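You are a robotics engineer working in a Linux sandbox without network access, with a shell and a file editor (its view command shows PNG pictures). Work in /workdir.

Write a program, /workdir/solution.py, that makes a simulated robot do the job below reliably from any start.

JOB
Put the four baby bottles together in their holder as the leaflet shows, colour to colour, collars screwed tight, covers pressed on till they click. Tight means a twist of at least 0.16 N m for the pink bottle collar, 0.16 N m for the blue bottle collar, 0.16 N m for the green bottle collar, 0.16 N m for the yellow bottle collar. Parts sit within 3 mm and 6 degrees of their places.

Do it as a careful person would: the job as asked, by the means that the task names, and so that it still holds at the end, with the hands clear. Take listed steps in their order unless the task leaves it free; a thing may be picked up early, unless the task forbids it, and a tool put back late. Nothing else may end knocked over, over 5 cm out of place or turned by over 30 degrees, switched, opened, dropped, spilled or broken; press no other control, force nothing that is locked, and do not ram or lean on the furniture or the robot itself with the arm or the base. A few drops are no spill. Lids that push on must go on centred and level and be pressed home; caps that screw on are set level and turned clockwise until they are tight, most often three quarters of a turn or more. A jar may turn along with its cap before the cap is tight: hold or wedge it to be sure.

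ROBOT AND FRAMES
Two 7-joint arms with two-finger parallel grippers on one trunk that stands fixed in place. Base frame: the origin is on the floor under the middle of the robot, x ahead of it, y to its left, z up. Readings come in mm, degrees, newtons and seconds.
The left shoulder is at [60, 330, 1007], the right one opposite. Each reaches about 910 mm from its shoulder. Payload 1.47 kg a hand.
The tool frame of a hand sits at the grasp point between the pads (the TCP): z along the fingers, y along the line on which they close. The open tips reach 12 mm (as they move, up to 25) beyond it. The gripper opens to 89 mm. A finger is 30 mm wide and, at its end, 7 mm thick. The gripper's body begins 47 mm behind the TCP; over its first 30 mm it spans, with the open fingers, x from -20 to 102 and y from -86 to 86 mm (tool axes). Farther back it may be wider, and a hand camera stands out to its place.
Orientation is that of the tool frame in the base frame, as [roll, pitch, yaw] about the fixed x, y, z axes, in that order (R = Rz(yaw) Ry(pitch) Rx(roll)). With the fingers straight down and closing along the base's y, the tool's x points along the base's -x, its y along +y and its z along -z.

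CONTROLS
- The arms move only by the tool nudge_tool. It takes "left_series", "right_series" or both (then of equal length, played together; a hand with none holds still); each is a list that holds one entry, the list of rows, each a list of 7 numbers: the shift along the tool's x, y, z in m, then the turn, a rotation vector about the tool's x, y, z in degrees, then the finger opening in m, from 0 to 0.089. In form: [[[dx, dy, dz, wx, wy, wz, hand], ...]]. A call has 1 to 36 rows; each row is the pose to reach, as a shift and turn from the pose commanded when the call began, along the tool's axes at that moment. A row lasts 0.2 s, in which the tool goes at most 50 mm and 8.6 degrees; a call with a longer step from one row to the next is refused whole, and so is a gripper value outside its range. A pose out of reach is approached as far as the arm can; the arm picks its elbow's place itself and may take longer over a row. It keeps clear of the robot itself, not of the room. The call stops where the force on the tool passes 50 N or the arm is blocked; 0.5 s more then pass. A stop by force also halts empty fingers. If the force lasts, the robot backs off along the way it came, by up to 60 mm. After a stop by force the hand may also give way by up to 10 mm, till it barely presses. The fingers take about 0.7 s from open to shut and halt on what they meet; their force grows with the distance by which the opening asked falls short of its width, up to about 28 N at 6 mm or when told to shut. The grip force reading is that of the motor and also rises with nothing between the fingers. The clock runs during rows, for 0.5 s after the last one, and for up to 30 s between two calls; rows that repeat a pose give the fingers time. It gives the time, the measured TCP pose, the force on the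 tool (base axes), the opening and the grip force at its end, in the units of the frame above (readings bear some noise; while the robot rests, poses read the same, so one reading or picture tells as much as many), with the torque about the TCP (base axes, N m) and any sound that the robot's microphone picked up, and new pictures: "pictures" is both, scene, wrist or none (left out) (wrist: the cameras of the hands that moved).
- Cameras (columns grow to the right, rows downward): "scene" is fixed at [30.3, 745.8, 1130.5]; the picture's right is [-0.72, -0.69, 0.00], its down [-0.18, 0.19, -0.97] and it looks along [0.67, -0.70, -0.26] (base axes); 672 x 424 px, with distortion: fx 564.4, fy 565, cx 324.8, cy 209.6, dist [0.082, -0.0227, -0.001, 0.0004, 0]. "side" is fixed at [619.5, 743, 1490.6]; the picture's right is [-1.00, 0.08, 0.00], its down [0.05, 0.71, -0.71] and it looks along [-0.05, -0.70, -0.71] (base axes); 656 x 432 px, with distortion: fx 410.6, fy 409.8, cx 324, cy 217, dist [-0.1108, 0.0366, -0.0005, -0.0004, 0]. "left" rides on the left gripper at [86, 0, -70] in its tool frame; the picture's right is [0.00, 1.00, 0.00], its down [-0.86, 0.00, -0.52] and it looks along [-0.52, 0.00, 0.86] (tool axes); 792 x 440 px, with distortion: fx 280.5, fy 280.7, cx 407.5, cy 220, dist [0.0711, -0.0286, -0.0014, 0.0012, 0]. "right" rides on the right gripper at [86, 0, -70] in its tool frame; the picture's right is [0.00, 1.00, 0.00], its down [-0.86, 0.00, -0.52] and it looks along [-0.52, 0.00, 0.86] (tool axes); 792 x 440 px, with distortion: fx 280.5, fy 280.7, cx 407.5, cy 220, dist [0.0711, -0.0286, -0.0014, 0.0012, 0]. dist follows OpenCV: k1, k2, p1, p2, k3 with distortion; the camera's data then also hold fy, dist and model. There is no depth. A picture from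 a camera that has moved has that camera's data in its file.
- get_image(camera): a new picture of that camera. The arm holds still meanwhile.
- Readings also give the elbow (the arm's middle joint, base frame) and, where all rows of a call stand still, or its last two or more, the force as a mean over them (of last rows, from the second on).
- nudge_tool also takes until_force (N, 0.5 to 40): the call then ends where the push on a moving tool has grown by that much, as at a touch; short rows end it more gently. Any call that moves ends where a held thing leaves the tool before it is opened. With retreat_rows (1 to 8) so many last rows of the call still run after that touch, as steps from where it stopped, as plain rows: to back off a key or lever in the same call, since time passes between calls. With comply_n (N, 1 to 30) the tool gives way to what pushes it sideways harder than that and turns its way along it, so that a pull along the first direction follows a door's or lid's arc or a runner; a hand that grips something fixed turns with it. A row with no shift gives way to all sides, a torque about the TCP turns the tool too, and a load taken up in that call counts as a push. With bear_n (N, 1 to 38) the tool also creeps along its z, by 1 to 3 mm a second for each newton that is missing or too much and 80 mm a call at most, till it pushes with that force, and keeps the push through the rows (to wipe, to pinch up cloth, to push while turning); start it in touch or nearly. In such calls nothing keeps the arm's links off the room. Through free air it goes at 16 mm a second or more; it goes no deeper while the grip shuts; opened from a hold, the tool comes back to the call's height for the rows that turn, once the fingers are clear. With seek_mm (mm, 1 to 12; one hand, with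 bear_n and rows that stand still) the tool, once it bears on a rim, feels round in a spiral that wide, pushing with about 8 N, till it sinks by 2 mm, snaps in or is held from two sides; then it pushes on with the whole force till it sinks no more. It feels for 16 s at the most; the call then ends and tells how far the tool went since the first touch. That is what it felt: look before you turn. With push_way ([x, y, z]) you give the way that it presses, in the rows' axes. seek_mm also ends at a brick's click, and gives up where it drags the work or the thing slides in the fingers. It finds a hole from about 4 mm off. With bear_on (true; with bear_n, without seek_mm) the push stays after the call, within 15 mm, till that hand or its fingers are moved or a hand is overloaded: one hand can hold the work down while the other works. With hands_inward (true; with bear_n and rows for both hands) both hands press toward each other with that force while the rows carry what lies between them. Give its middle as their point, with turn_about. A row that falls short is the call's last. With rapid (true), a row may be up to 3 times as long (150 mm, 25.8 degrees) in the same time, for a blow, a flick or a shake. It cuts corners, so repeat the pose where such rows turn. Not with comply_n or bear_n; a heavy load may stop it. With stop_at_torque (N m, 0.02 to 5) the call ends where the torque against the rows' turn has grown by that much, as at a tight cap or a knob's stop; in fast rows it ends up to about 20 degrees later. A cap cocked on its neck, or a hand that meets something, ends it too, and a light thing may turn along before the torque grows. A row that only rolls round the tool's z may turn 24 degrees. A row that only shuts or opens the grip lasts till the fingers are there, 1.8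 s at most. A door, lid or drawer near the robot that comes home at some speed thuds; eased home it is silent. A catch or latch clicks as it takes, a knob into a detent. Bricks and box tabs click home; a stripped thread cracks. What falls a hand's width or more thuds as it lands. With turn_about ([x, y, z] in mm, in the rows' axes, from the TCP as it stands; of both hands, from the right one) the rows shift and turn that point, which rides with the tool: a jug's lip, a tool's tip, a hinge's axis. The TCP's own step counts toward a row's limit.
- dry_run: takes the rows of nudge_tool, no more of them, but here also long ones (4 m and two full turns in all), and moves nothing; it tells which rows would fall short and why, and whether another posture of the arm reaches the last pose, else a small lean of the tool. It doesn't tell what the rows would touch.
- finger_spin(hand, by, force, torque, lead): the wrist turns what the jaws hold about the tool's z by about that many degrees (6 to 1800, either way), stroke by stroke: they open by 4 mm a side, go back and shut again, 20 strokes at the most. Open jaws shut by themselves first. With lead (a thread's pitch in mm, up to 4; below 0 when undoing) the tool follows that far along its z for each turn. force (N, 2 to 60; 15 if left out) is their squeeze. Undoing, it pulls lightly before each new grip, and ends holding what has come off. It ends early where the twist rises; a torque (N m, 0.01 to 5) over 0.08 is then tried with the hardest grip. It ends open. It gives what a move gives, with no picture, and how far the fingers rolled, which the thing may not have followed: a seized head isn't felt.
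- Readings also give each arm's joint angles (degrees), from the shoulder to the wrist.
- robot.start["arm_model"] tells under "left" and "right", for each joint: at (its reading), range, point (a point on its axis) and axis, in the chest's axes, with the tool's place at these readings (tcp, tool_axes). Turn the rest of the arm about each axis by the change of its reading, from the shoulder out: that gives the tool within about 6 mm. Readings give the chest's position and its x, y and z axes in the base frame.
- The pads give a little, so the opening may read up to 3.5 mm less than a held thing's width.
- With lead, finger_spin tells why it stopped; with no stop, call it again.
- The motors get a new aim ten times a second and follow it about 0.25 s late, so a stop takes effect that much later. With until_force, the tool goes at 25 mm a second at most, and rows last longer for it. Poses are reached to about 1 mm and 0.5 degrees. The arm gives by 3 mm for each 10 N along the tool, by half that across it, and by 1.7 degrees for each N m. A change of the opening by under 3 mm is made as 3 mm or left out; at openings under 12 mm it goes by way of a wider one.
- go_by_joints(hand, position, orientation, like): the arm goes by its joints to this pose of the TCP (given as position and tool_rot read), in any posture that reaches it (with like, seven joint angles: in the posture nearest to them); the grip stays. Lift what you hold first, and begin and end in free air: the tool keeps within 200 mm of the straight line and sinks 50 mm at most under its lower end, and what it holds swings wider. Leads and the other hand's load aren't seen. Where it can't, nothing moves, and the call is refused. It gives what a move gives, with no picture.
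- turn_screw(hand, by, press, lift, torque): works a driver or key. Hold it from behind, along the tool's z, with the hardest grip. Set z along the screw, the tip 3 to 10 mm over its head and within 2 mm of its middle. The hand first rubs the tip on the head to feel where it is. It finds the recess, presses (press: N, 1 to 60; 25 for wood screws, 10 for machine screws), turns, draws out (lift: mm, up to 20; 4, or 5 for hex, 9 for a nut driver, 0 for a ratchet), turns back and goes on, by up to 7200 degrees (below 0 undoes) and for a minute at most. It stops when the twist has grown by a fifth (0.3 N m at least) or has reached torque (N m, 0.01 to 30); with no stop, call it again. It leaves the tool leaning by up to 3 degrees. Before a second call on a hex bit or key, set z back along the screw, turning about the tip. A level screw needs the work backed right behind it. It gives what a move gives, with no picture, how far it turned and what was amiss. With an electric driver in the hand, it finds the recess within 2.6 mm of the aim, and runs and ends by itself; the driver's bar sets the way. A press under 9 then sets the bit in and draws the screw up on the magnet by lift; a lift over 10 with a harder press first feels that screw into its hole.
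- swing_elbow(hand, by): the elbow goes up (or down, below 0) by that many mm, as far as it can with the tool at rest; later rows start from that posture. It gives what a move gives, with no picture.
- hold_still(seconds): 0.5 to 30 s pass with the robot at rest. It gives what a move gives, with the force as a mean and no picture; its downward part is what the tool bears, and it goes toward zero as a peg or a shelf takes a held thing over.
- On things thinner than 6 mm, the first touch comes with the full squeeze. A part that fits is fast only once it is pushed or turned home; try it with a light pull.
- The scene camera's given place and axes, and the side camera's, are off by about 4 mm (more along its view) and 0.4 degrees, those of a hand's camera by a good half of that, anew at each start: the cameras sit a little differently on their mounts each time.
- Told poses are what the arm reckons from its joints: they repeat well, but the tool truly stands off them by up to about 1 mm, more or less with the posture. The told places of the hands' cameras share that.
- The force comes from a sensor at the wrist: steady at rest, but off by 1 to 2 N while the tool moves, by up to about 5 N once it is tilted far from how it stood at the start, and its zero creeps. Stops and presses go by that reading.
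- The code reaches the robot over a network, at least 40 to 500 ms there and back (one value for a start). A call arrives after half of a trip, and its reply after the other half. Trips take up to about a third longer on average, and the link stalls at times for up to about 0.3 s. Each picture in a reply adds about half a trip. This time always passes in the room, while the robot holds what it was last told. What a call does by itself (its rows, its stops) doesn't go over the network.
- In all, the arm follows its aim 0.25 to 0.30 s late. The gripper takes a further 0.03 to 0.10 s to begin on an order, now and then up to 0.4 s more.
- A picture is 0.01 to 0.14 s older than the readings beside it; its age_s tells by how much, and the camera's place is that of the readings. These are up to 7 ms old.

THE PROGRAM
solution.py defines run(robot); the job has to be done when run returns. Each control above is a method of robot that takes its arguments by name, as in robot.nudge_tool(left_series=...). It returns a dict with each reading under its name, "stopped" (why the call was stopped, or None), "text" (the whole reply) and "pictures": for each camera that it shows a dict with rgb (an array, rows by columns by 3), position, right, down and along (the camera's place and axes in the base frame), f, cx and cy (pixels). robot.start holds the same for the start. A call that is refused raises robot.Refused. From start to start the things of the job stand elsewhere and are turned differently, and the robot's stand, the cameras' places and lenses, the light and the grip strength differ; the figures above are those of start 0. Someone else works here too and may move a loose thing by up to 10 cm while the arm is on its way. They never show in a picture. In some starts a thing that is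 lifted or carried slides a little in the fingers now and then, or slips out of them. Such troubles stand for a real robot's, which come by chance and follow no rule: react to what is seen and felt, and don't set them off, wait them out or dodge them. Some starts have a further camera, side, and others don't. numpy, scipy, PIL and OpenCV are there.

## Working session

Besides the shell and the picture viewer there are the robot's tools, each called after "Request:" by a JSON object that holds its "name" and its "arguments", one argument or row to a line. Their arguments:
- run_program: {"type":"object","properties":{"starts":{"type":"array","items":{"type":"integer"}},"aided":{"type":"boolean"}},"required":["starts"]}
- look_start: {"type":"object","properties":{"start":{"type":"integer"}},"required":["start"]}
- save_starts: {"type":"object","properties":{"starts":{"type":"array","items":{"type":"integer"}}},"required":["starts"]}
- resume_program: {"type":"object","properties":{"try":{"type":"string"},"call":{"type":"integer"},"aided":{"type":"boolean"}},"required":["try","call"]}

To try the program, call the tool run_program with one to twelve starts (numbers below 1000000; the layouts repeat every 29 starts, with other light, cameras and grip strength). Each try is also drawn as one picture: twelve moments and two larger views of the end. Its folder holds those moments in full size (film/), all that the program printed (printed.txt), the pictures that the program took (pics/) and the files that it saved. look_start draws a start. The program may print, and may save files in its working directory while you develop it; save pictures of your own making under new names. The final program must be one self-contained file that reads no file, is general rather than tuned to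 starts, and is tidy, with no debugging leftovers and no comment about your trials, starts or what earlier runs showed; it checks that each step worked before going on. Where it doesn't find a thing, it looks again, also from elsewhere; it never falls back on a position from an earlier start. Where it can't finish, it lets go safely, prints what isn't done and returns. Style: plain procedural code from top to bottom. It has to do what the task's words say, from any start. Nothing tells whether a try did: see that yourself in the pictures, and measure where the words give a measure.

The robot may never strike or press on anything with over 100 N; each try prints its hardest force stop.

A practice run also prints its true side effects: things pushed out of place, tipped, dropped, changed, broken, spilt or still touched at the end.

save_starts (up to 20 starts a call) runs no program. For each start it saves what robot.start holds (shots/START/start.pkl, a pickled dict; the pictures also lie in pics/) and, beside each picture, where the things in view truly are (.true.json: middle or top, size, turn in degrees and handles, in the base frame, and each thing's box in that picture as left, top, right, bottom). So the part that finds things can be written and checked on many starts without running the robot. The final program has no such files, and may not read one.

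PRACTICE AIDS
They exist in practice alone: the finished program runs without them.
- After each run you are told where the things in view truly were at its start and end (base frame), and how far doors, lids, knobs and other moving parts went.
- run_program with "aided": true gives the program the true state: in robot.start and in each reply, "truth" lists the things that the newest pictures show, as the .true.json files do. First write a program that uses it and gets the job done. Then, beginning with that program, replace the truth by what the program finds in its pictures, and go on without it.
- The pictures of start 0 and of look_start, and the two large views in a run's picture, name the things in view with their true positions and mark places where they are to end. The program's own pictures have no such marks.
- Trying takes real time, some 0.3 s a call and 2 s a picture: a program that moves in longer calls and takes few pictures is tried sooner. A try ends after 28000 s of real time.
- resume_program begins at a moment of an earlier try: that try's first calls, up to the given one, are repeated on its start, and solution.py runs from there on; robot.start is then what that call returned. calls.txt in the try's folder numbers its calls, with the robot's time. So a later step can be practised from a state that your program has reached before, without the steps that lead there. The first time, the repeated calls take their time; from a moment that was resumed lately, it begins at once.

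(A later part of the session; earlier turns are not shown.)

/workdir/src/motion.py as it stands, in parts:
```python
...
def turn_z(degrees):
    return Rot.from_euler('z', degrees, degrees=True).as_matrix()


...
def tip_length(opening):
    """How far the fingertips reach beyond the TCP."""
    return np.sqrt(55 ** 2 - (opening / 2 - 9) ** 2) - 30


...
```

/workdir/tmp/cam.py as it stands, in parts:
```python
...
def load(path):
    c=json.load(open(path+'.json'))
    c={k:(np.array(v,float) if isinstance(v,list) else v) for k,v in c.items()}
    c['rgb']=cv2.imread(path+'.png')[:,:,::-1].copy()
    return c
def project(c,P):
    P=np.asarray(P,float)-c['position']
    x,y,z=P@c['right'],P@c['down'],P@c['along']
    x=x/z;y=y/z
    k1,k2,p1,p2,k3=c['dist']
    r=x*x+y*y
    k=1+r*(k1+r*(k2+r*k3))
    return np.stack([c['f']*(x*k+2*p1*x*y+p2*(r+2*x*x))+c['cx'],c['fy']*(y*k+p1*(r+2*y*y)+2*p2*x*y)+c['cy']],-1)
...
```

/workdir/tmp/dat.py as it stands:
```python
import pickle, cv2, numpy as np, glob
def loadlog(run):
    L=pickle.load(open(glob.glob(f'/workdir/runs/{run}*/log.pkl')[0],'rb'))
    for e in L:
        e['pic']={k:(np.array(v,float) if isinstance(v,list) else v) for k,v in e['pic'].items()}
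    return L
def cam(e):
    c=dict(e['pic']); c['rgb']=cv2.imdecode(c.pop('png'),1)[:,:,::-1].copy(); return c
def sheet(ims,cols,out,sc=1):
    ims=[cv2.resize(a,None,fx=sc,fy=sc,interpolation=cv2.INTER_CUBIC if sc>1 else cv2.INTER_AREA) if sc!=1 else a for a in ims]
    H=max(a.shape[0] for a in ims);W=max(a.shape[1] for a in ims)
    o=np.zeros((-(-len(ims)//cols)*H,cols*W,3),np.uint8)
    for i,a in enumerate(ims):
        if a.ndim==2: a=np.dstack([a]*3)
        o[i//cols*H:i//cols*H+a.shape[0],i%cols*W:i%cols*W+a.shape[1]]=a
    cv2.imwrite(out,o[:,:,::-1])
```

View /workdir/tmp/a.png

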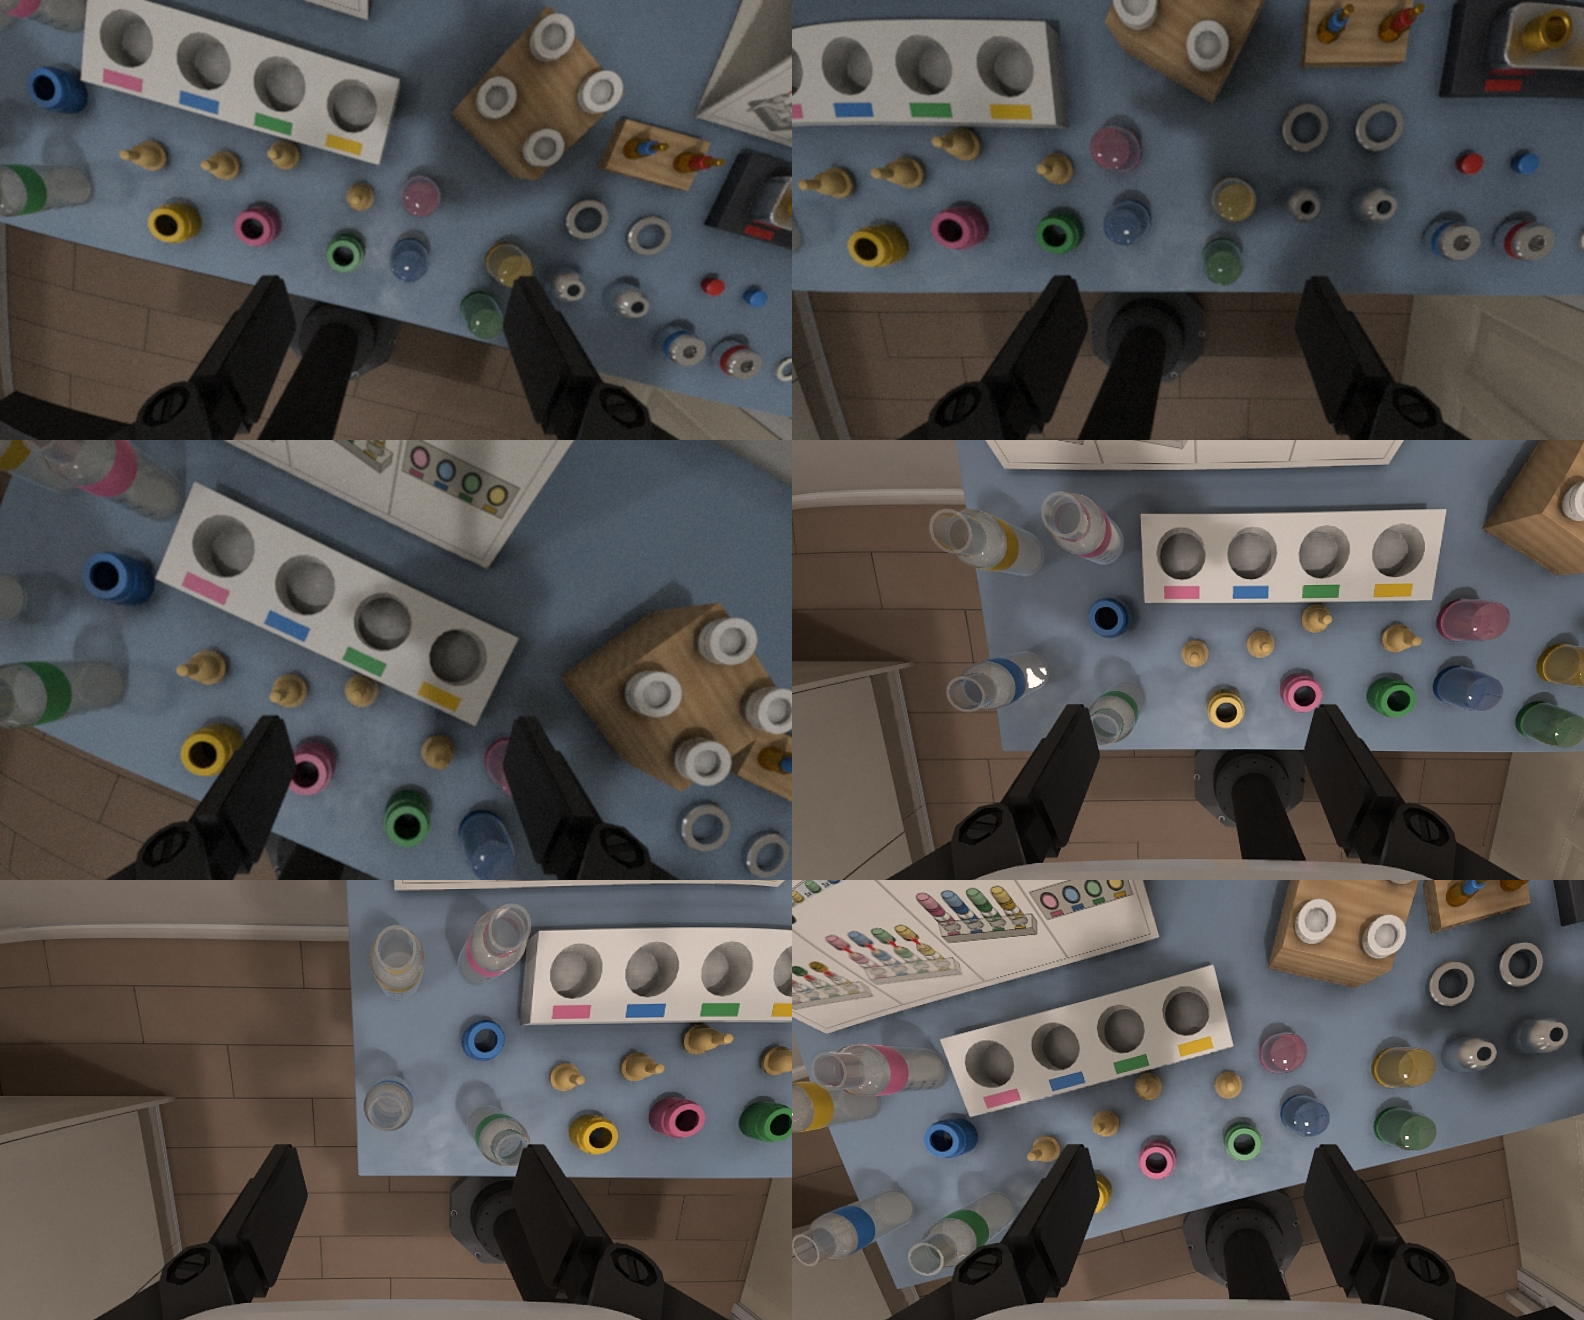

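View /workdir/tmp/b.png

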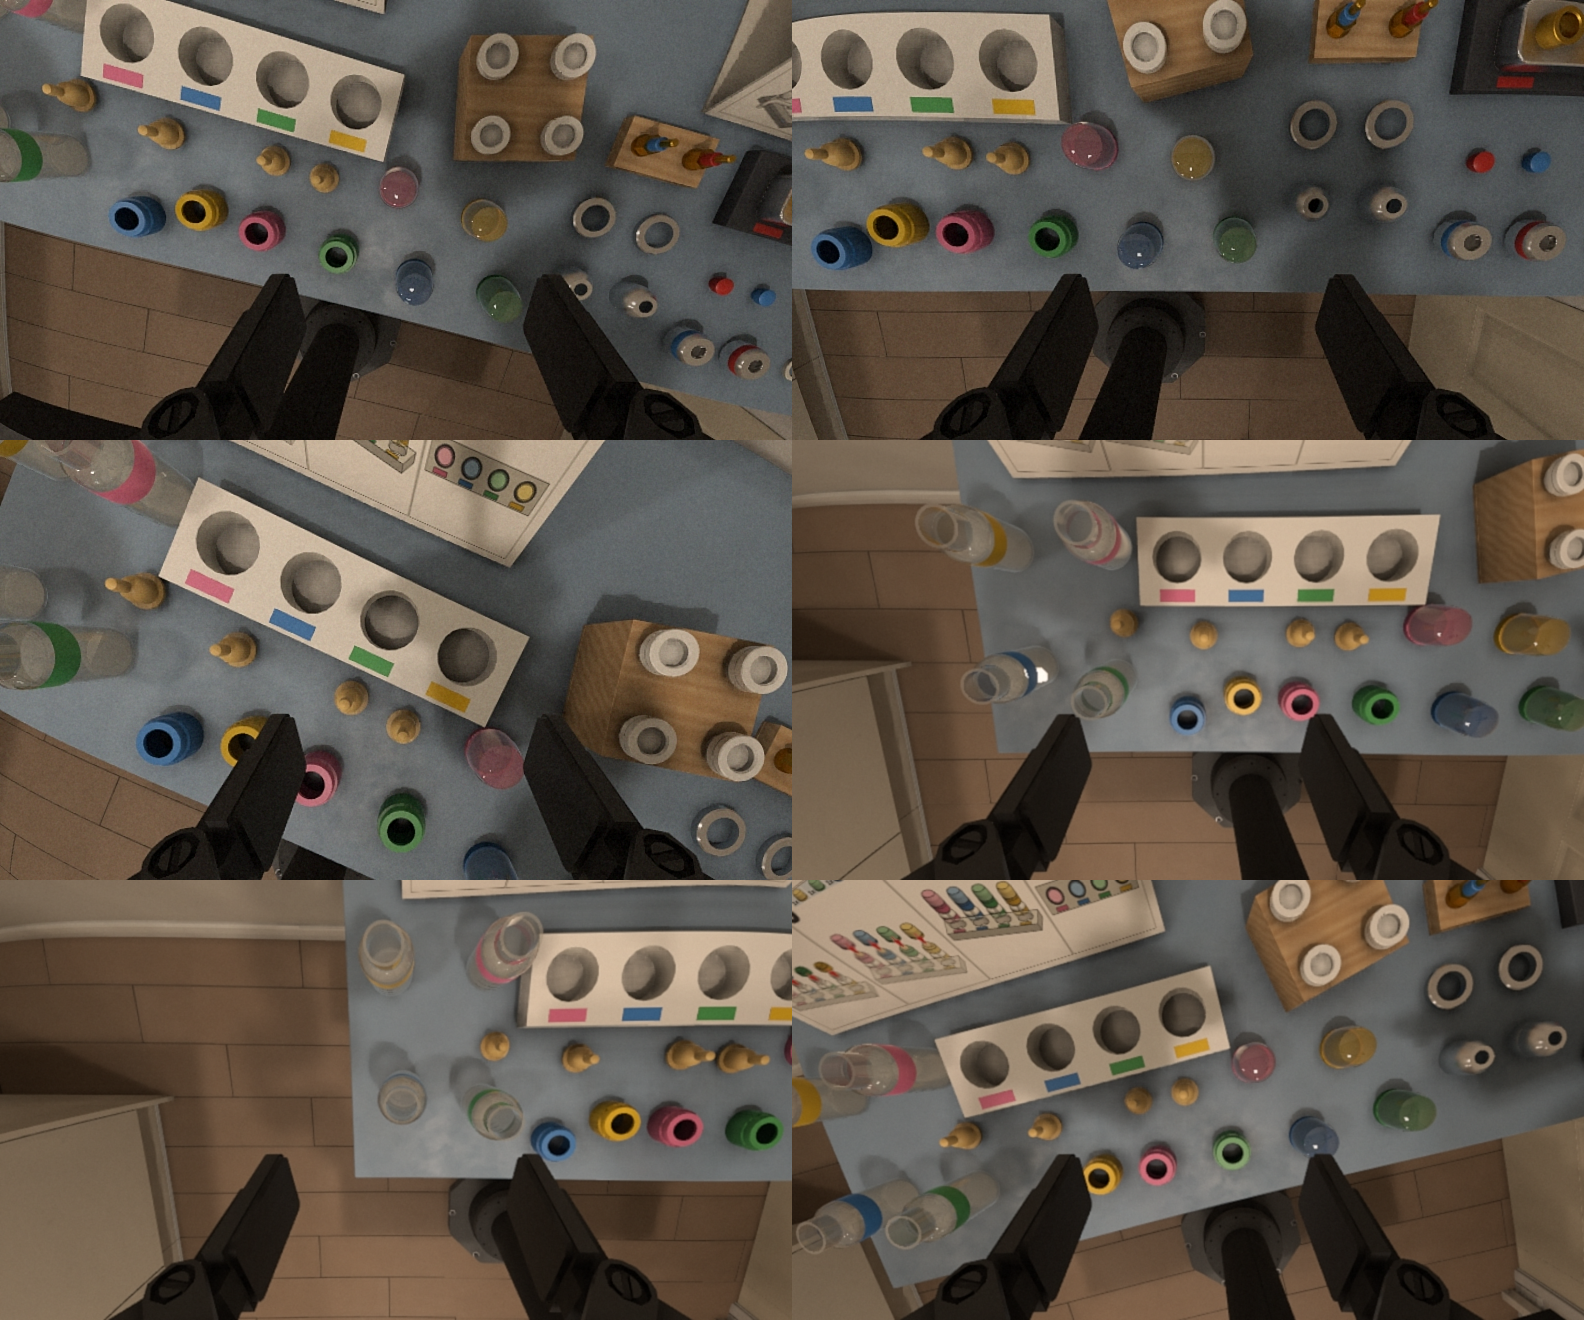

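```bash
cd /workdir && python -c "
import sys; sys.path.insert(0,'tmp')
from dat import *
L=loadlog('017_start21')
def seq(kind,n=0):
    idx=[i for i,e in enumerate(L) if e['part'] and e['part'][0]==kind and e['tag']=='far']
    i=idx[n]; return [cam(e)['rgb'][:,196:620] for e in [L[i+k] for k in (0,1,2,4,5,6)]]
sheet(seq('bottle',1)+seq('vent',1)+seq('teat',1),6,'tmp/a.png',.75)
sheet(seq('collar',1)+seq('cover',0)+seq('cover',1),6,'tmp/b.png',.75)
"
```

```text
(no output)
```

View /workdir/tmp/a.png

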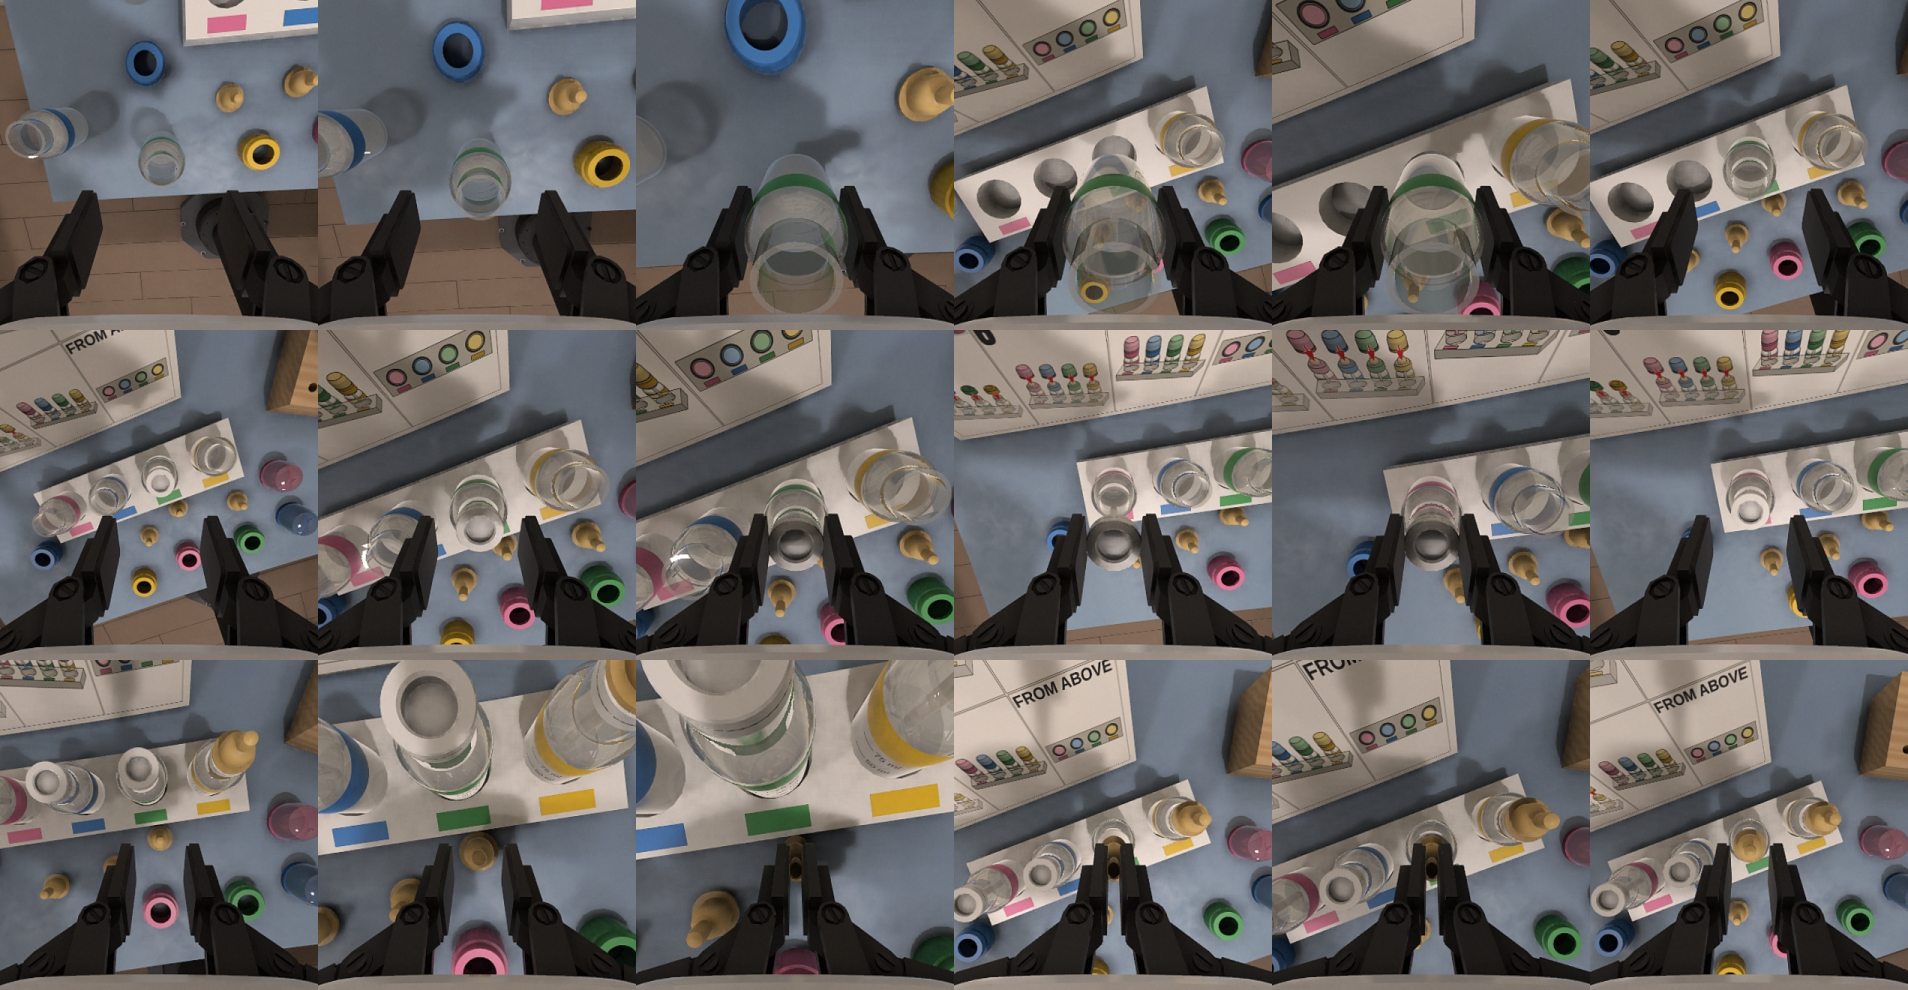

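View /workdir/tmp/b.png

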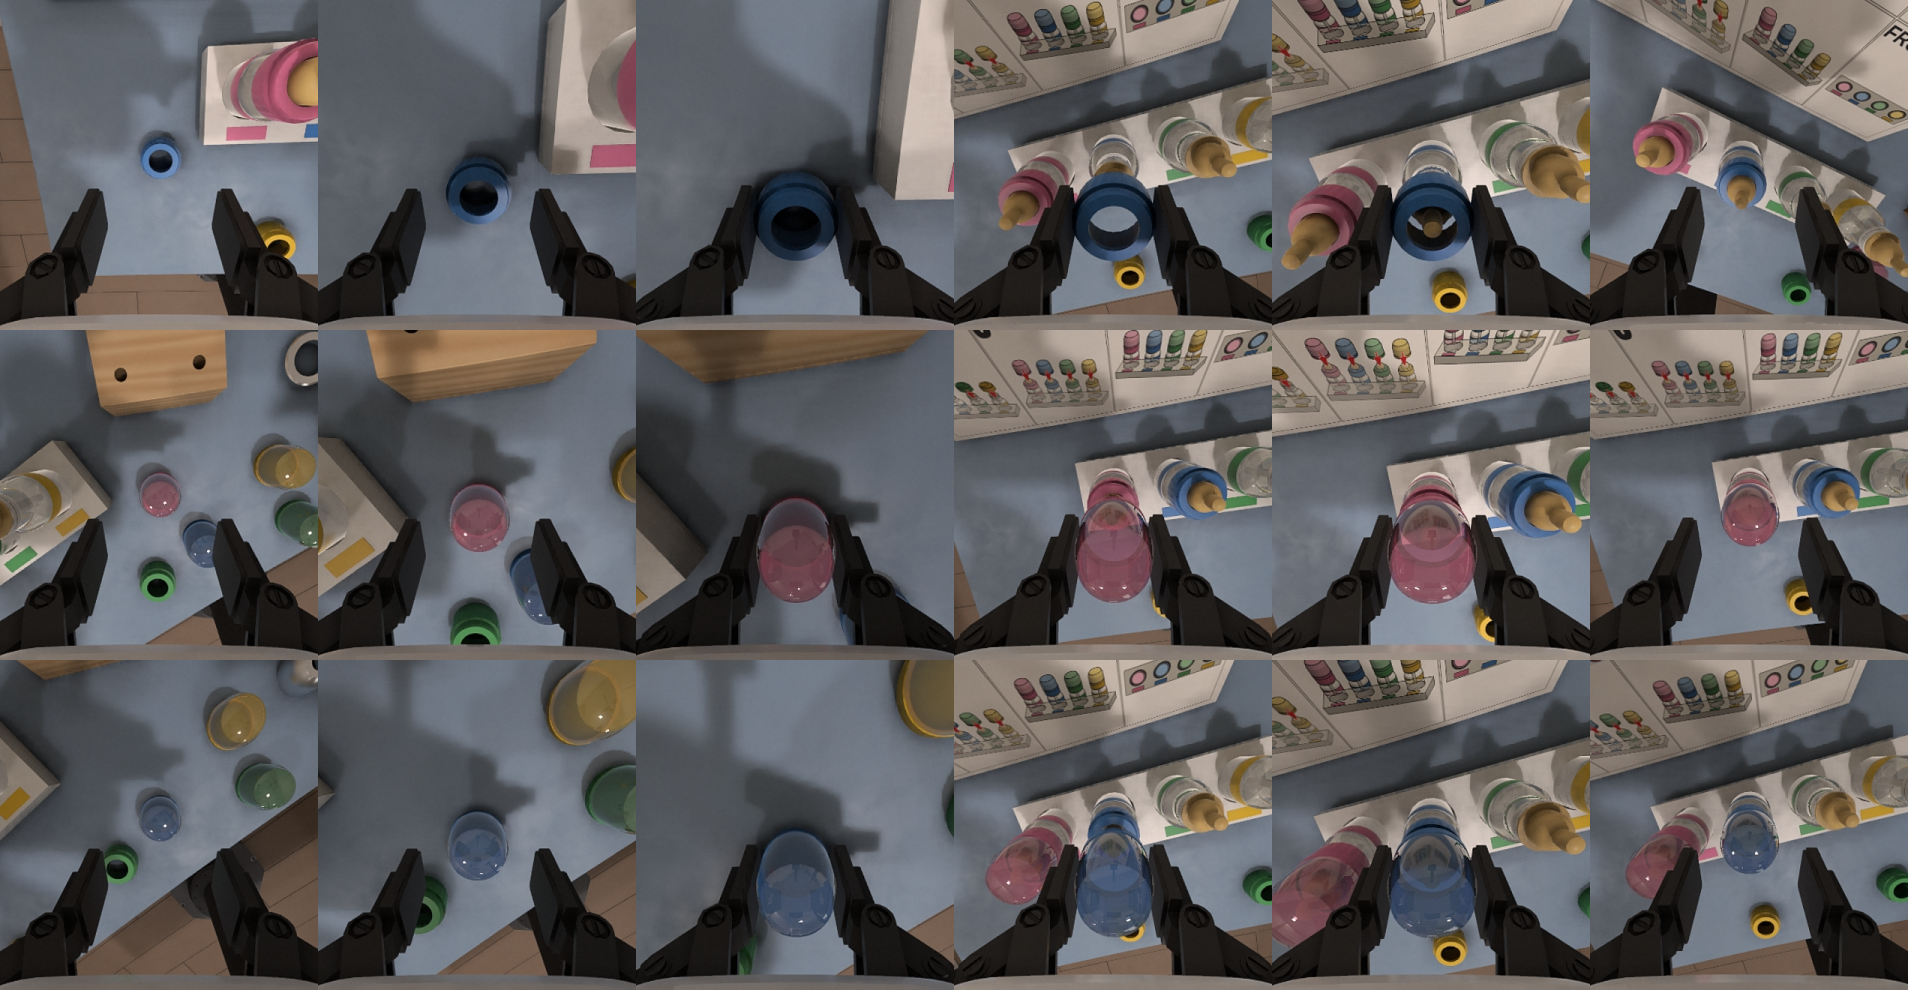

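```bash
cd /workdir && cat > tmp/col0.py <<'E'
import sys; sys.path.insert(0,'tmp')
from dat import *
from cam import *
np.set_printoptions(precision=2,suppress=True,linewidth=200)
for run in ['016_start13','017_start8','017_start11','017_start21','017_start5']:
    L=loadlog(run)
    for i in (0,5):
        c=cam(L[i]); im=cv2.GaussianBlur(c['rgb'].astype(np.float32),(0,0),1.2)
        def at(P):
            uv=project(c,np.array(P,float)).round().astype(int); return np.median(im[uv[:,1],uv[:,0]],0)
        w=at([[751+dx,105+dy,769.5] for dx in(-25,0,25) for dy in (-78,0,78)])
        def ch(v):
            l=np.log(v+8)-np.log(w+8); a=(l[0]-l[1])/2**.5; b=(l[0]+l[1]-2*l[2])/6**.5
            return '%4.0f/%.2f/%.1f'%(np.degrees(np.arctan2(b,a)),np.hypot(a,b),l.mean())
        tags=[ch(at([[710,105+78*(1.5-k)+d,769.5] for d in (-5,0,5)])) for k in range(4)]
        print(run,i,w.round(),'tags',*tags,'table',ch(at([[600,y,740] for y in range(-50,250,20)])), 'noise %.1f'%(np.median(abs(c['rgb']-im))*1.48))
E
python tmp/col0.py
```

```text
016_start13 0 [196. 179. 156.] tags    1/0.38/-0.3 -122/0.61/-0.5  161/0.42/-0.7   82/0.97/-0.6 table -111/0.15/-0.6 noise 2.6
016_start13 5 [200. 178. 152.] tags    2/0.38/-0.3 -123/0.64/-0.5  161/0.44/-0.8   83/1.11/-0.6 table -120/0.18/-0.5 noise 1.1
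017_start8 0 [204. 199. 190.] tags   -0/0.38/-0.3 -123/0.60/-0.5  163/0.41/-0.7   83/0.95/-0.6 table -119/0.19/-0.5 noise 1.8
017_start8 5 [151. 175. 189.] tags    0/0.39/-0.3 -124/0.67/-0.5  163/0.46/-0.8   83/1.07/-0.6 table -119/0.20/-0.4 noise 1.2
017_start11 0 [238. 227. 206.] tags   -0/0.39/-0.3 -124/0.66/-0.5  161/0.43/-0.7   82/0.94/-0.5 table -119/0.17/-0.4 noise 1.1
017_start11 5 [230. 215. 193.] tags    0/0.38/-0.3 -124/0.63/-0.5  160/0.43/-0.7   83/1.07/-0.6 table -117/0.17/-0.4 noise 1.0
017_start21 0 [166. 162. 154.] tags   -0/0.38/-0.3 -123/0.61/-0.5  164/0.42/-0.7   82/0.91/-0.5 table -118/0.20/-0.5 noise 2.3
017_start21 5 [196. 183. 174.] tags    1/0.38/-0.3 -124/0.66/-0.5  163/0.44/-0.8   83/1.07/-0.6 table -118/0.17/-0.4 noise 1.2
017_start5 0 [255. 255. 247.] tags    4/0.36/-0.3 -126/0.59/-0.5  156/0.42/-0.6   82/0.96/-0.5 table -122/0.12/-0.5 noise 1.0
017_start5 5 [239. 230. 221.] tags    1/0.36/-0.3 -125/0.61/-0.5  161/0.43/-0.7   83/1.06/-0.6 table -117/0.16/-0.4 noise 1.4
```

```bash
cd /workdir && cat > src/camera.py <<'E'

# ---------------------------------------------------------------- pictures

def make_view(hand, picture, tool, gap):
    """A hand camera's picture with its place, its edge maps and the pixels that the fingers fill."""
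    left, _, right = np.linalg.svd(np.array([picture['right'], picture['down'], picture['along']], float).T)
    view = dict(hand=hand, told=(np.array(picture['position'], float), left @ right), tool=tool, gap=gap,
                focal=np.array([picture['f'], picture['fy']], float), dist=np.array(picture['dist'], float),
                middle=np.array([picture['cx'], picture['cy']], float))
    mount_view(view, S['mount'][hand])
    view['log'] = cv2.GaussianBlur(np.log(np.asarray(picture['rgb'], np.float32) + 8), (0, 0), 1.)
    grey = view['log'].mean(2, keepdims=True)
    contrast = grey + 1.6 * (view['log'] - grey)
    gx, gy = (cv2.Sobel(contrast, cv2.CV_32F, *order, scale=1 / 8) for order in ((1, 0), (0, 1)))
    xx, yy, xy = (gx * gx).mean(2), (gy * gy).mean(2), (gx * gy).mean(2)
    level = cv2.GaussianBlur(xx + yy, (0, 0), 2.) + 4 * np.median(xx + yy) + 2e-5
    view['edges'] = np.dstack([(xx - yy) / level, 2 * xy / level])
    view['fingers'] = finger_mask(view)
    return view


def mount_view(view, mount):
    """Set a view's place from the told one and the camera's shift (mm) and turn (degrees) on its mount."""
    position, axes = view['told']
    view['eye'], view['axes'] = position + axes @ mount[:3], axes @ Rot.from_rotvec(mount[3:], degrees=True).as_matrix()
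    return view


def distort(view, x, y):
    k1, k2, p1, p2, k3 = view['dist']
    r = np.minimum(x * x + y * y, 3.2)
    k = 1 + r * (k1 + r * (k2 + r * k3))
    return x * k + 2 * p1 * x * y + p2 * (r + 2 * x * x), y * k + p1 * (r + 2 * y * y) + 2 * p2 * x * y


def project(view, points):
    local = (points - view['eye']) @ view['axes']
    depth = np.maximum(local[..., 2], 1.)
    x, y = (np.clip(local[..., i] / depth, -3, 3) for i in (0, 1))
    return np.stack(distort(view, x, y), -1) * view['focal'] + view['middle']


def onto_plane(view, pixel, height):
    """Where a pixel's ray meets the level plane at a height."""
    seen = (np.asarray(pixel, float) - view['middle']) / view['focal']
    ideal = seen
    for _ in range(10):
        ideal = ideal + seen - np.array(distort(view, *ideal))
    ray = view['axes'] @ [*ideal, 1]
    return view['eye'] + ray * (height - view['eye'][2]) / ray[2]


def sample(image, pixels, outside=0):
    """Image values at an array of pixel places, interpolated."""
    flat = pixels.reshape(-1, 2).astype(np.float32)
    grid = np.pad(flat, ((0, -len(flat) % 1024 + 1024), (0, 0))).reshape(-1, 1024, 2)
    values = cv2.remap(image, grid, None, cv2.INTER_LINEAR, borderMode=cv2.BORDER_CONSTANT, borderValue=[outside] * 4)
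    return values.reshape(-1, *image.shape[2:])[:len(flat)].reshape(*pixels.shape[:-1], *image.shape[2:])


def finger_mask(view):
    """1 on the fingers, 2 on the gripper's body and the picture's rim, else 0."""
    half, tip = view['gap'] / 2, tip_length(view['gap'])
    pad = [(x, half + y, tip - z) for x in (-15, 15) for y in (0, 7) for z in (0, 50)]
    back = [(x, half + y, tip - z) for x in (-10, 10) for y in (0, 14) for z in (10, 45)]
    link = [(x, y, z) for x in (-17, 17) for y, z in ((half, tip - 36), (half + 20, tip - 36), (half + 55, tip - 70), (14, -48), (75, -55))]
    mask = np.zeros(view['log'].shape[:2], np.uint8)
    for piece in (pad, back, link):
        for side in (1, -1):
            corners = (np.array(piece) * [1, side, 1]) @ view['tool'][1].T + view['tool'][0]
            cv2.fillConvexPoly(mask, cv2.convexHull(project(view, corners).round().astype(np.int32)), 1)
    mask = cv2.dilate(mask, np.ones((9, 9), np.uint8))
    mask[-22:], mask[:2], mask[:, :2], mask[:, -2:] = 2, 2, 2, 2
    return mask.astype(np.float32)


def in_sight(view, points, pixels):
    """Which points are in the picture and not behind the fingers."""
    between = np.abs((points - view['tool'][0]) @ view['tool'][1][:, 1]) < view['gap'] / 2 + 1
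    return sample(view['fingers'], pixels, 2) < np.where(between, 1.2, .2)


def chroma(view, white):
    """Per pixel: two colour axes and the brightness, all measured from white."""
    basis = np.array([[1, -1, 0], [1, 1, -2], [1, 1, 1]]) / np.array([[2 ** .5], [6 ** .5], [3]])
    return ((view['log'] - white) @ basis.T).astype(np.float32)
E
cat > src/holder.py <<'E'

# ---------------------------------------------------------------- the holder, and the cameras' mounts

def holder_frame(pose, points):
    """Points given in the plane of the holder's top, in the base frame; pose is x, y, z, yaw."""
    points = np.asarray(points, float)
    return points @ turn_z(pose[3])[:, :2].T + pose[:3]


def holder_outline():
    """Points on the rims of wells and tags, each with the way from dark to bright."""
    ring = [(np.cos(a), np.sin(a)) for a in np.arange(32) * np.pi / 16]
    marks = [(27 * c, 27 * s, c, s) for c, s in ring]
    marks += [(7 * side - TAG_OFFSET, y, side, 0) for side in (1, -1) for y in np.linspace(-16, 16, 7)]
    marks += [(x - TAG_OFFSET, 20 * side, 0, side) for side in (1, -1) for x in (-3.5, 0, 3.5)]
    marks = np.concatenate([np.array(marks) + [0, y, 0, 0] for y in WELL_PLACES])
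    return marks[:, :2], marks[:, 2:]


def holder_edges(view, pose, reach):
    """The holder's edges as found within reach pixels of where the pose puts them: index, pixel and normal."""
    marks, ways = holder_outline()
    points = holder_frame(pose, marks)
    pixels = project(view, points)
    along = project(view, holder_frame(pose, marks + .1 * ways[:, ::-1] * [-1, 1])) - pixels
    normals = along[:, ::-1] * [1, -1] / (np.linalg.norm(along, axis=1, keepdims=True) + 1e-9)
    normals *= np.sign(((project(view, holder_frame(pose, marks + .1 * ways)) - pixels) * normals).sum(1))[:, None]
    steps = np.arange(-reach - 1, reach + 1.1, .5)
    across = sample(np.exp(view['log']).mean(2), pixels[:, None] + steps[:, None] * normals[:, None])
    rise = (across[:, 2:] - across[:, :-2]) / (across.max(1, keepdims=True) + 1)
    best, rows = rise[:, 1:-1].argmax(1) + 1, np.arange(len(rise))
    before, peak, after = (rise[rows, best + i] for i in (-1, 0, 1))
    offsets = steps[best + 1] + np.clip(.25 * (before - after) / np.minimum(before - 2 * peak + after, -1e-6), -.5, .5)
    found = np.flatnonzero((peak > .025) & (peak >= np.maximum(before, after)) & in_sight(view, points, pixels))
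    return found, (pixels + offsets[:, None] * normals)[found], normals[found]


def fit_holder(views, pose, mount, spread, reaches=(9, 5, 3, 2)):
    """Holder pose and camera mount that suit the views best, and the share of the outline that they explain."""
    marks, first = holder_outline()[0], np.r_[pose, mount]
    guess = first
    for reach in reaches:
        edges = [holder_edges(mount_view(view, guess[4:]), guess[:4], reach) for view in views]

        def misses(values):
            points = holder_frame(values[:4], marks)
            return np.concatenate([((project(mount_view(view, values[4:]), points[found]) - pixels) * normals).sum(1)
                                   for view, (found, pixels, normals) in zip(views, edges)])

        for _ in range(3):
            miss = misses(guess)
            slopes = np.array([(misses(guess + step) - miss) / .01 for step in np.diag(spread) * .01]).T
            weighted = slopes.T / (1 + (miss / (.25 * reach)) ** 2)
            guess = guess - spread * np.linalg.solve(weighted @ slopes + np.eye(10), weighted @ miss + (guess - first) / spread)
    return guess[:4], guess[4:], np.sum(np.abs(misses(guess)) < 1) / (len(marks) * len(views))


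def spot_holder(view):
    """Rough pose of the holder and the colours of its wells, from a row of four tags; None if there is none."""
    brightness = view['log'].mean(2)
    tint = chroma(view, np.median(view['log'][brightness >= np.percentile(brightness, 96)], axis=0))
    spots = []
    for colour in COLOURS:
        hue = np.radians(TAG_HUE[colour])
        strength = tint[..., 0] * np.cos(hue) + tint[..., 1] * np.sin(hue)
        mask = (strength > TAG_STRENGTH[colour]) & (strength > .92 * np.hypot(tint[..., 0], tint[..., 1]))
        _, _, stats, middles = cv2.connectedComponentsWithStats(mask.astype(np.uint8))
        spots.append([onto_plane(view, m, view['eye'][2] - 1) - view['eye'] for s, m in zip(stats[1:], middles[1:]) if 50 < s[4] < 3000][:12])
    best = None
    for rays in product(*spots):
        rays = np.array(rays)
        order = np.argsort(-rays[:, np.ptp(rays, axis=0).argmax()])
        steps = np.diff(rays[order], axis=0)
        pitch = np.linalg.norm(steps.mean(0))
        if np.abs(steps - steps.mean(0)).max() < .1 * pitch and 100 < WELL_PITCH / pitch < 600:
            for row in (order, order[::-1]):
                line = rays[row[0]] - rays[row[-1]]
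                yaw = np.degrees(np.arctan2(-line[0], line[1]))
                pose = np.r_[view['eye'] + rays.mean(0) * WELL_PITCH / pitch + turn_z(yaw)[:, 0] * TAG_OFFSET, yaw]
                pose, _, share = fit_holder([view], pose, S['mount'][view['hand']], np.array([9, 9, 9, 3] + [1e-3] * 6))
                if share > .55 and (best is None or share > best[0]):
                    best = share, pose, [COLOURS[i] for i in row]
    return best and best[1:]


def holder_white(views, pose):
    """The colour of the holder's top between its wells, as these views show it."""
    points = holder_frame(pose, [(x, y) for x in (-38, -25, 0, 25) for y in (-WELL_PITCH, 0, WELL_PITCH)])
    seen = [sample(view['log'], project(view, points))[in_sight(view, points, project(view, points))] for view in views]
    seen = np.concatenate(seen)
    seen = seen[np.argsort(seen.max(1))][len(seen) // 4:max(len(seen) * 3 // 4, 1)]
    return seen.mean(0)
E
cat > src/head.py <<'E'
from itertools import product

import cv2
import numpy as np
from scipy.spatial.transform import Rotation as Rot

S = {}
UP = np.array([0., 0., 1.])
ARM_LENGTH, WRIST_LENGTH, WRIST_OFFSET = 648.9, 246.8, 76.
COLOURS = ('pink', 'blue', 'green', 'yellow')
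TAG_HUE = dict(pink=0, blue=-124, green=161, yellow=83)
TAG_STRENGTH = dict(pink=.24, blue=.4, green=.26, yellow=.6)
WELL_PITCH, TAG_OFFSET, HOLDER_HEIGHT = 78., 41., 29.5
WELL_PLACES = WELL_PITCH * np.array([1.5, .5, -.5, -1.5])
E
cat > tmp/dev.py <<'E'
import sys,os,time,pickle; sys.path.insert(0,'/workdir/tmp')
from dat import loadlog,cam,sheet
for _f in ('head','motion','camera','holder','parts'):
    if os.path.exists(f'/workdir/src/{_f}.py'): exec(compile(open(f'/workdir/src/{_f}.py').read(),f'/workdir/src/{_f}.py','exec'))
np.set_printoptions(precision=2,suppress=True,linewidth=200)
RUNS=['016_start13','017_start8','017_start11','017_start21','017_start5']
def V(e):
    c=cam(e); v=make_view(e['hand'],c,e['pose'],e['gap']); v['rgb']=c['rgb']; return v
def setup(run):
    L=loadlog(run); f=f'/workdir/tmp/cal_{run}.pkl'
    if not os.path.exists(f):
        S['mount']={h:np.zeros(6) for h in ('left','right')}; S['holder']={};S['white']={}
        for h in ('left','right'):
            vs=[V(e) for e in L if e['tag']=='survey' and e['hand']==h]
            S['holder'][h],S['mount'][h],sh=fit_holder(vs,np.array([751,105,769.5,0]),np.zeros(6),np.array([9,9,9,3,1.5,1.5,2.5,.25,.25,.25]))
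            S['white'][h]=holder_white(vs,S['holder'][h])
        pickle.dump({k:S[k] for k in ('mount','holder','white')},open(f,'wb'))
    S.update(pickle.load(open(f,'rb')))
    return L
E
cat > tmp/t1.py <<'E'
from dev import *
for run in RUNS:
    L=loadlog(run); S['mount']={h:np.zeros(6) for h in ('left','right')}
    for h in ('left','right'):
        t=time.time()
        vs=[V(e) for e in L if e['tag']=='survey' and e['hand']==h]
        t1=time.time(); sp=[spot_holder(v) for v in vs]; t2=time.time()
        pose,m,sh=fit_holder(vs,[s for s in sp if s][0][0],np.zeros(6),np.array([9,9,9,3,1.5,1.5,2.5,.25,.25,.25]))
        print(run,h,[int(bool(s)) for s in sp],pose,m,'%.2f'%sh,'%.1f %.1f %.1f'%(t1-t,t2-t1,time.time()-t2),np.exp(holder_white(vs,pose)).round())
E
cd tmp && python t1.py
```

```text
016_start13 left [1, 1, 1, 1, 0, 1] [750.7  104.7  768.31  -0.01] [ 2.6  -0.8  -1.39  0.19  0.    0.01] 0.89 0.4 0.7 0.2 [197. 175. 150.]
016_start13 right [1, 0, 1, 1, 1] [751.07 103.83 768.98  -0.04] [-2.31 -0.3   3.27  0.11  0.07 -0.08] 0.89 0.3 0.5 0.2 [199. 181. 160.]
017_start8 left [1, 0, 1, 1, 0, 1] [749.89 104.   771.21  -0.14] [-0.58 -0.96  2.23 -0.08 -0.12  0.04] 0.89 0.2 0.5 0.2 [155. 179. 191.]
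017_start8 right [1, 0, 1, 1, 1] [750.66 105.23 769.24  -0.01] [ 0.71 -0.33  1.    0.05 -0.1  -0.12] 0.89 0.2 0.5 0.2 [214. 209. 201.]
017_start11 left [1, 1, 1, 1, 0, 1] [751.05 104.2  769.9   -0.05] [0.42 2.64 0.84 0.2  0.04 0.4 ] 0.88 0.3 0.7 0.2 [201. 187. 168.]
017_start11 right [1, 0, 1, 1, 1] [749.78 106.37 768.59   0.11] [ 1.92 -0.73  1.11 -0.08  0.   -0.28] 0.88 0.2 0.5 0.2 [245. 235. 215.]
017_start21 left [1, 1, 1, 1, 0, 1] [750.68 104.25 770.17  -0.07] [ 0.18  1.89 -3.8   0.12 -0.09  0.02] 0.91 0.3 0.7 0.2 [195. 182. 171.]
017_start21 right [1, 0, 1, 1, 1] [751.39 105.21 767.16  -0.04] [ 3.42 -2.1  -0.61  0.01  0.18 -0.18] 0.89 0.2 0.5 0.2 [166. 161. 155.]
017_start5 left [1, 1, 1, 1, 0, 1] [750.17 104.78 770.9    0.  ] [-0.85  0.65  0.28 -0.18  0.22 -0.1 ] 0.88 0.3 0.6 0.2 [226. 217. 208.]
017_start5 right [1, 0, 1, 1, 1] [751.41 104.01 768.24   0.02] [-0.42 -0.6   0.49  0.2  -0.02 -0.08] 0.89 0.2 0.5 0.2 [263. 263. 257.]
```

```bash
cd /workdir/tmp && cat >> dev.py <<'E'
TALL=dict(bottle=98,vent=67,teat=40,collar=24,cover=45)
NAME=dict(bottle='baby bottle',vent='vent',teat='bottle teat',collar='collar',cover='cover')
def truths(e):
    out=[]
    for t in e['truth']:
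        k=[k for k in NAME if NAME[k] in t['name']][0]; col=[c for c in COLOURS if c in t['name']]
        out.append(dict(kind=k,colour=col[0] if col else None,foot=np.array(t['centre'])-TALL[k]/2*UP,tilt=t['tilt']))
    return out
def crop(v,P,half,out=300):
    u=project(v,P); s=out/(2*half*v['focal'][0]/((P-v['eye'])@v['axes'][:,2]))
    M=np.array([[s,0,out/2-s*u[0]],[0,s,out/2-s*u[1]]])
    return cv2.warpAffine(v['rgb'],M,(out,out),flags=cv2.INTER_CUBIC),M
def ideal(v,P,half,out=300):
    # pinhole view centred on P, world up is up
    d=P-v['eye'];d/=np.linalg.norm(d);r=np.cross(d,UP);r/=np.linalg.norm(r);dn=np.cross(d,r)
    a=(np.arange(out)-out/2)*2*half/out
    pts=P+a[None,:,None]*r+a[:,None,None]*dn
    im=cv2.remap(v['rgb'],project(v,pts).astype(np.float32),None,cv2.INTER_CUBIC)
    D=np.linalg.norm(P-v['eye'])
    def pj(Q):
        q=Q-v['eye'];q=q*D/(q@d)[...,None]; return np.stack([q@r,q@dn],-1)*out/(2*half)+out/2
    return im,pj
E
cat > t2.py <<'E'
from dev import *
L=setup('017_start11')
rows={k:[] for k in TALL}
for e in L:
    if e['hand']!='left' or e['tag'] in('held','lifted','above','over'): continue
    v=None
    for t in truths(e):
        P=t['foot']+TALL[t['kind']]/2*UP
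        v=v or V(e)
        u=project(v,P); d=P-v['eye']; D=np.linalg.norm(d)
        if 60<u[0]<730 and 50<u[1]<330 and in_sight(v,P[None],u[None])[0]:
            rows[t['kind']].append((D/np.hypot(d[0],d[1])*D*(1 if t['foot'][2]<760 else 2),v,P))
ims=[]
for k,r in rows.items():
    r.sort(key=lambda a:a[0])
    for _,v,P in r[:10:2]: ims.append(cv2.convertScaleAbs(ideal(v,P,dict(bottle=65,vent=35,teat=30,collar=36,cover=40)[k],340)[0],alpha=1.4))
sheet(ims,5,'a.png')
E
python t2.py
```

```text
(no output)
```

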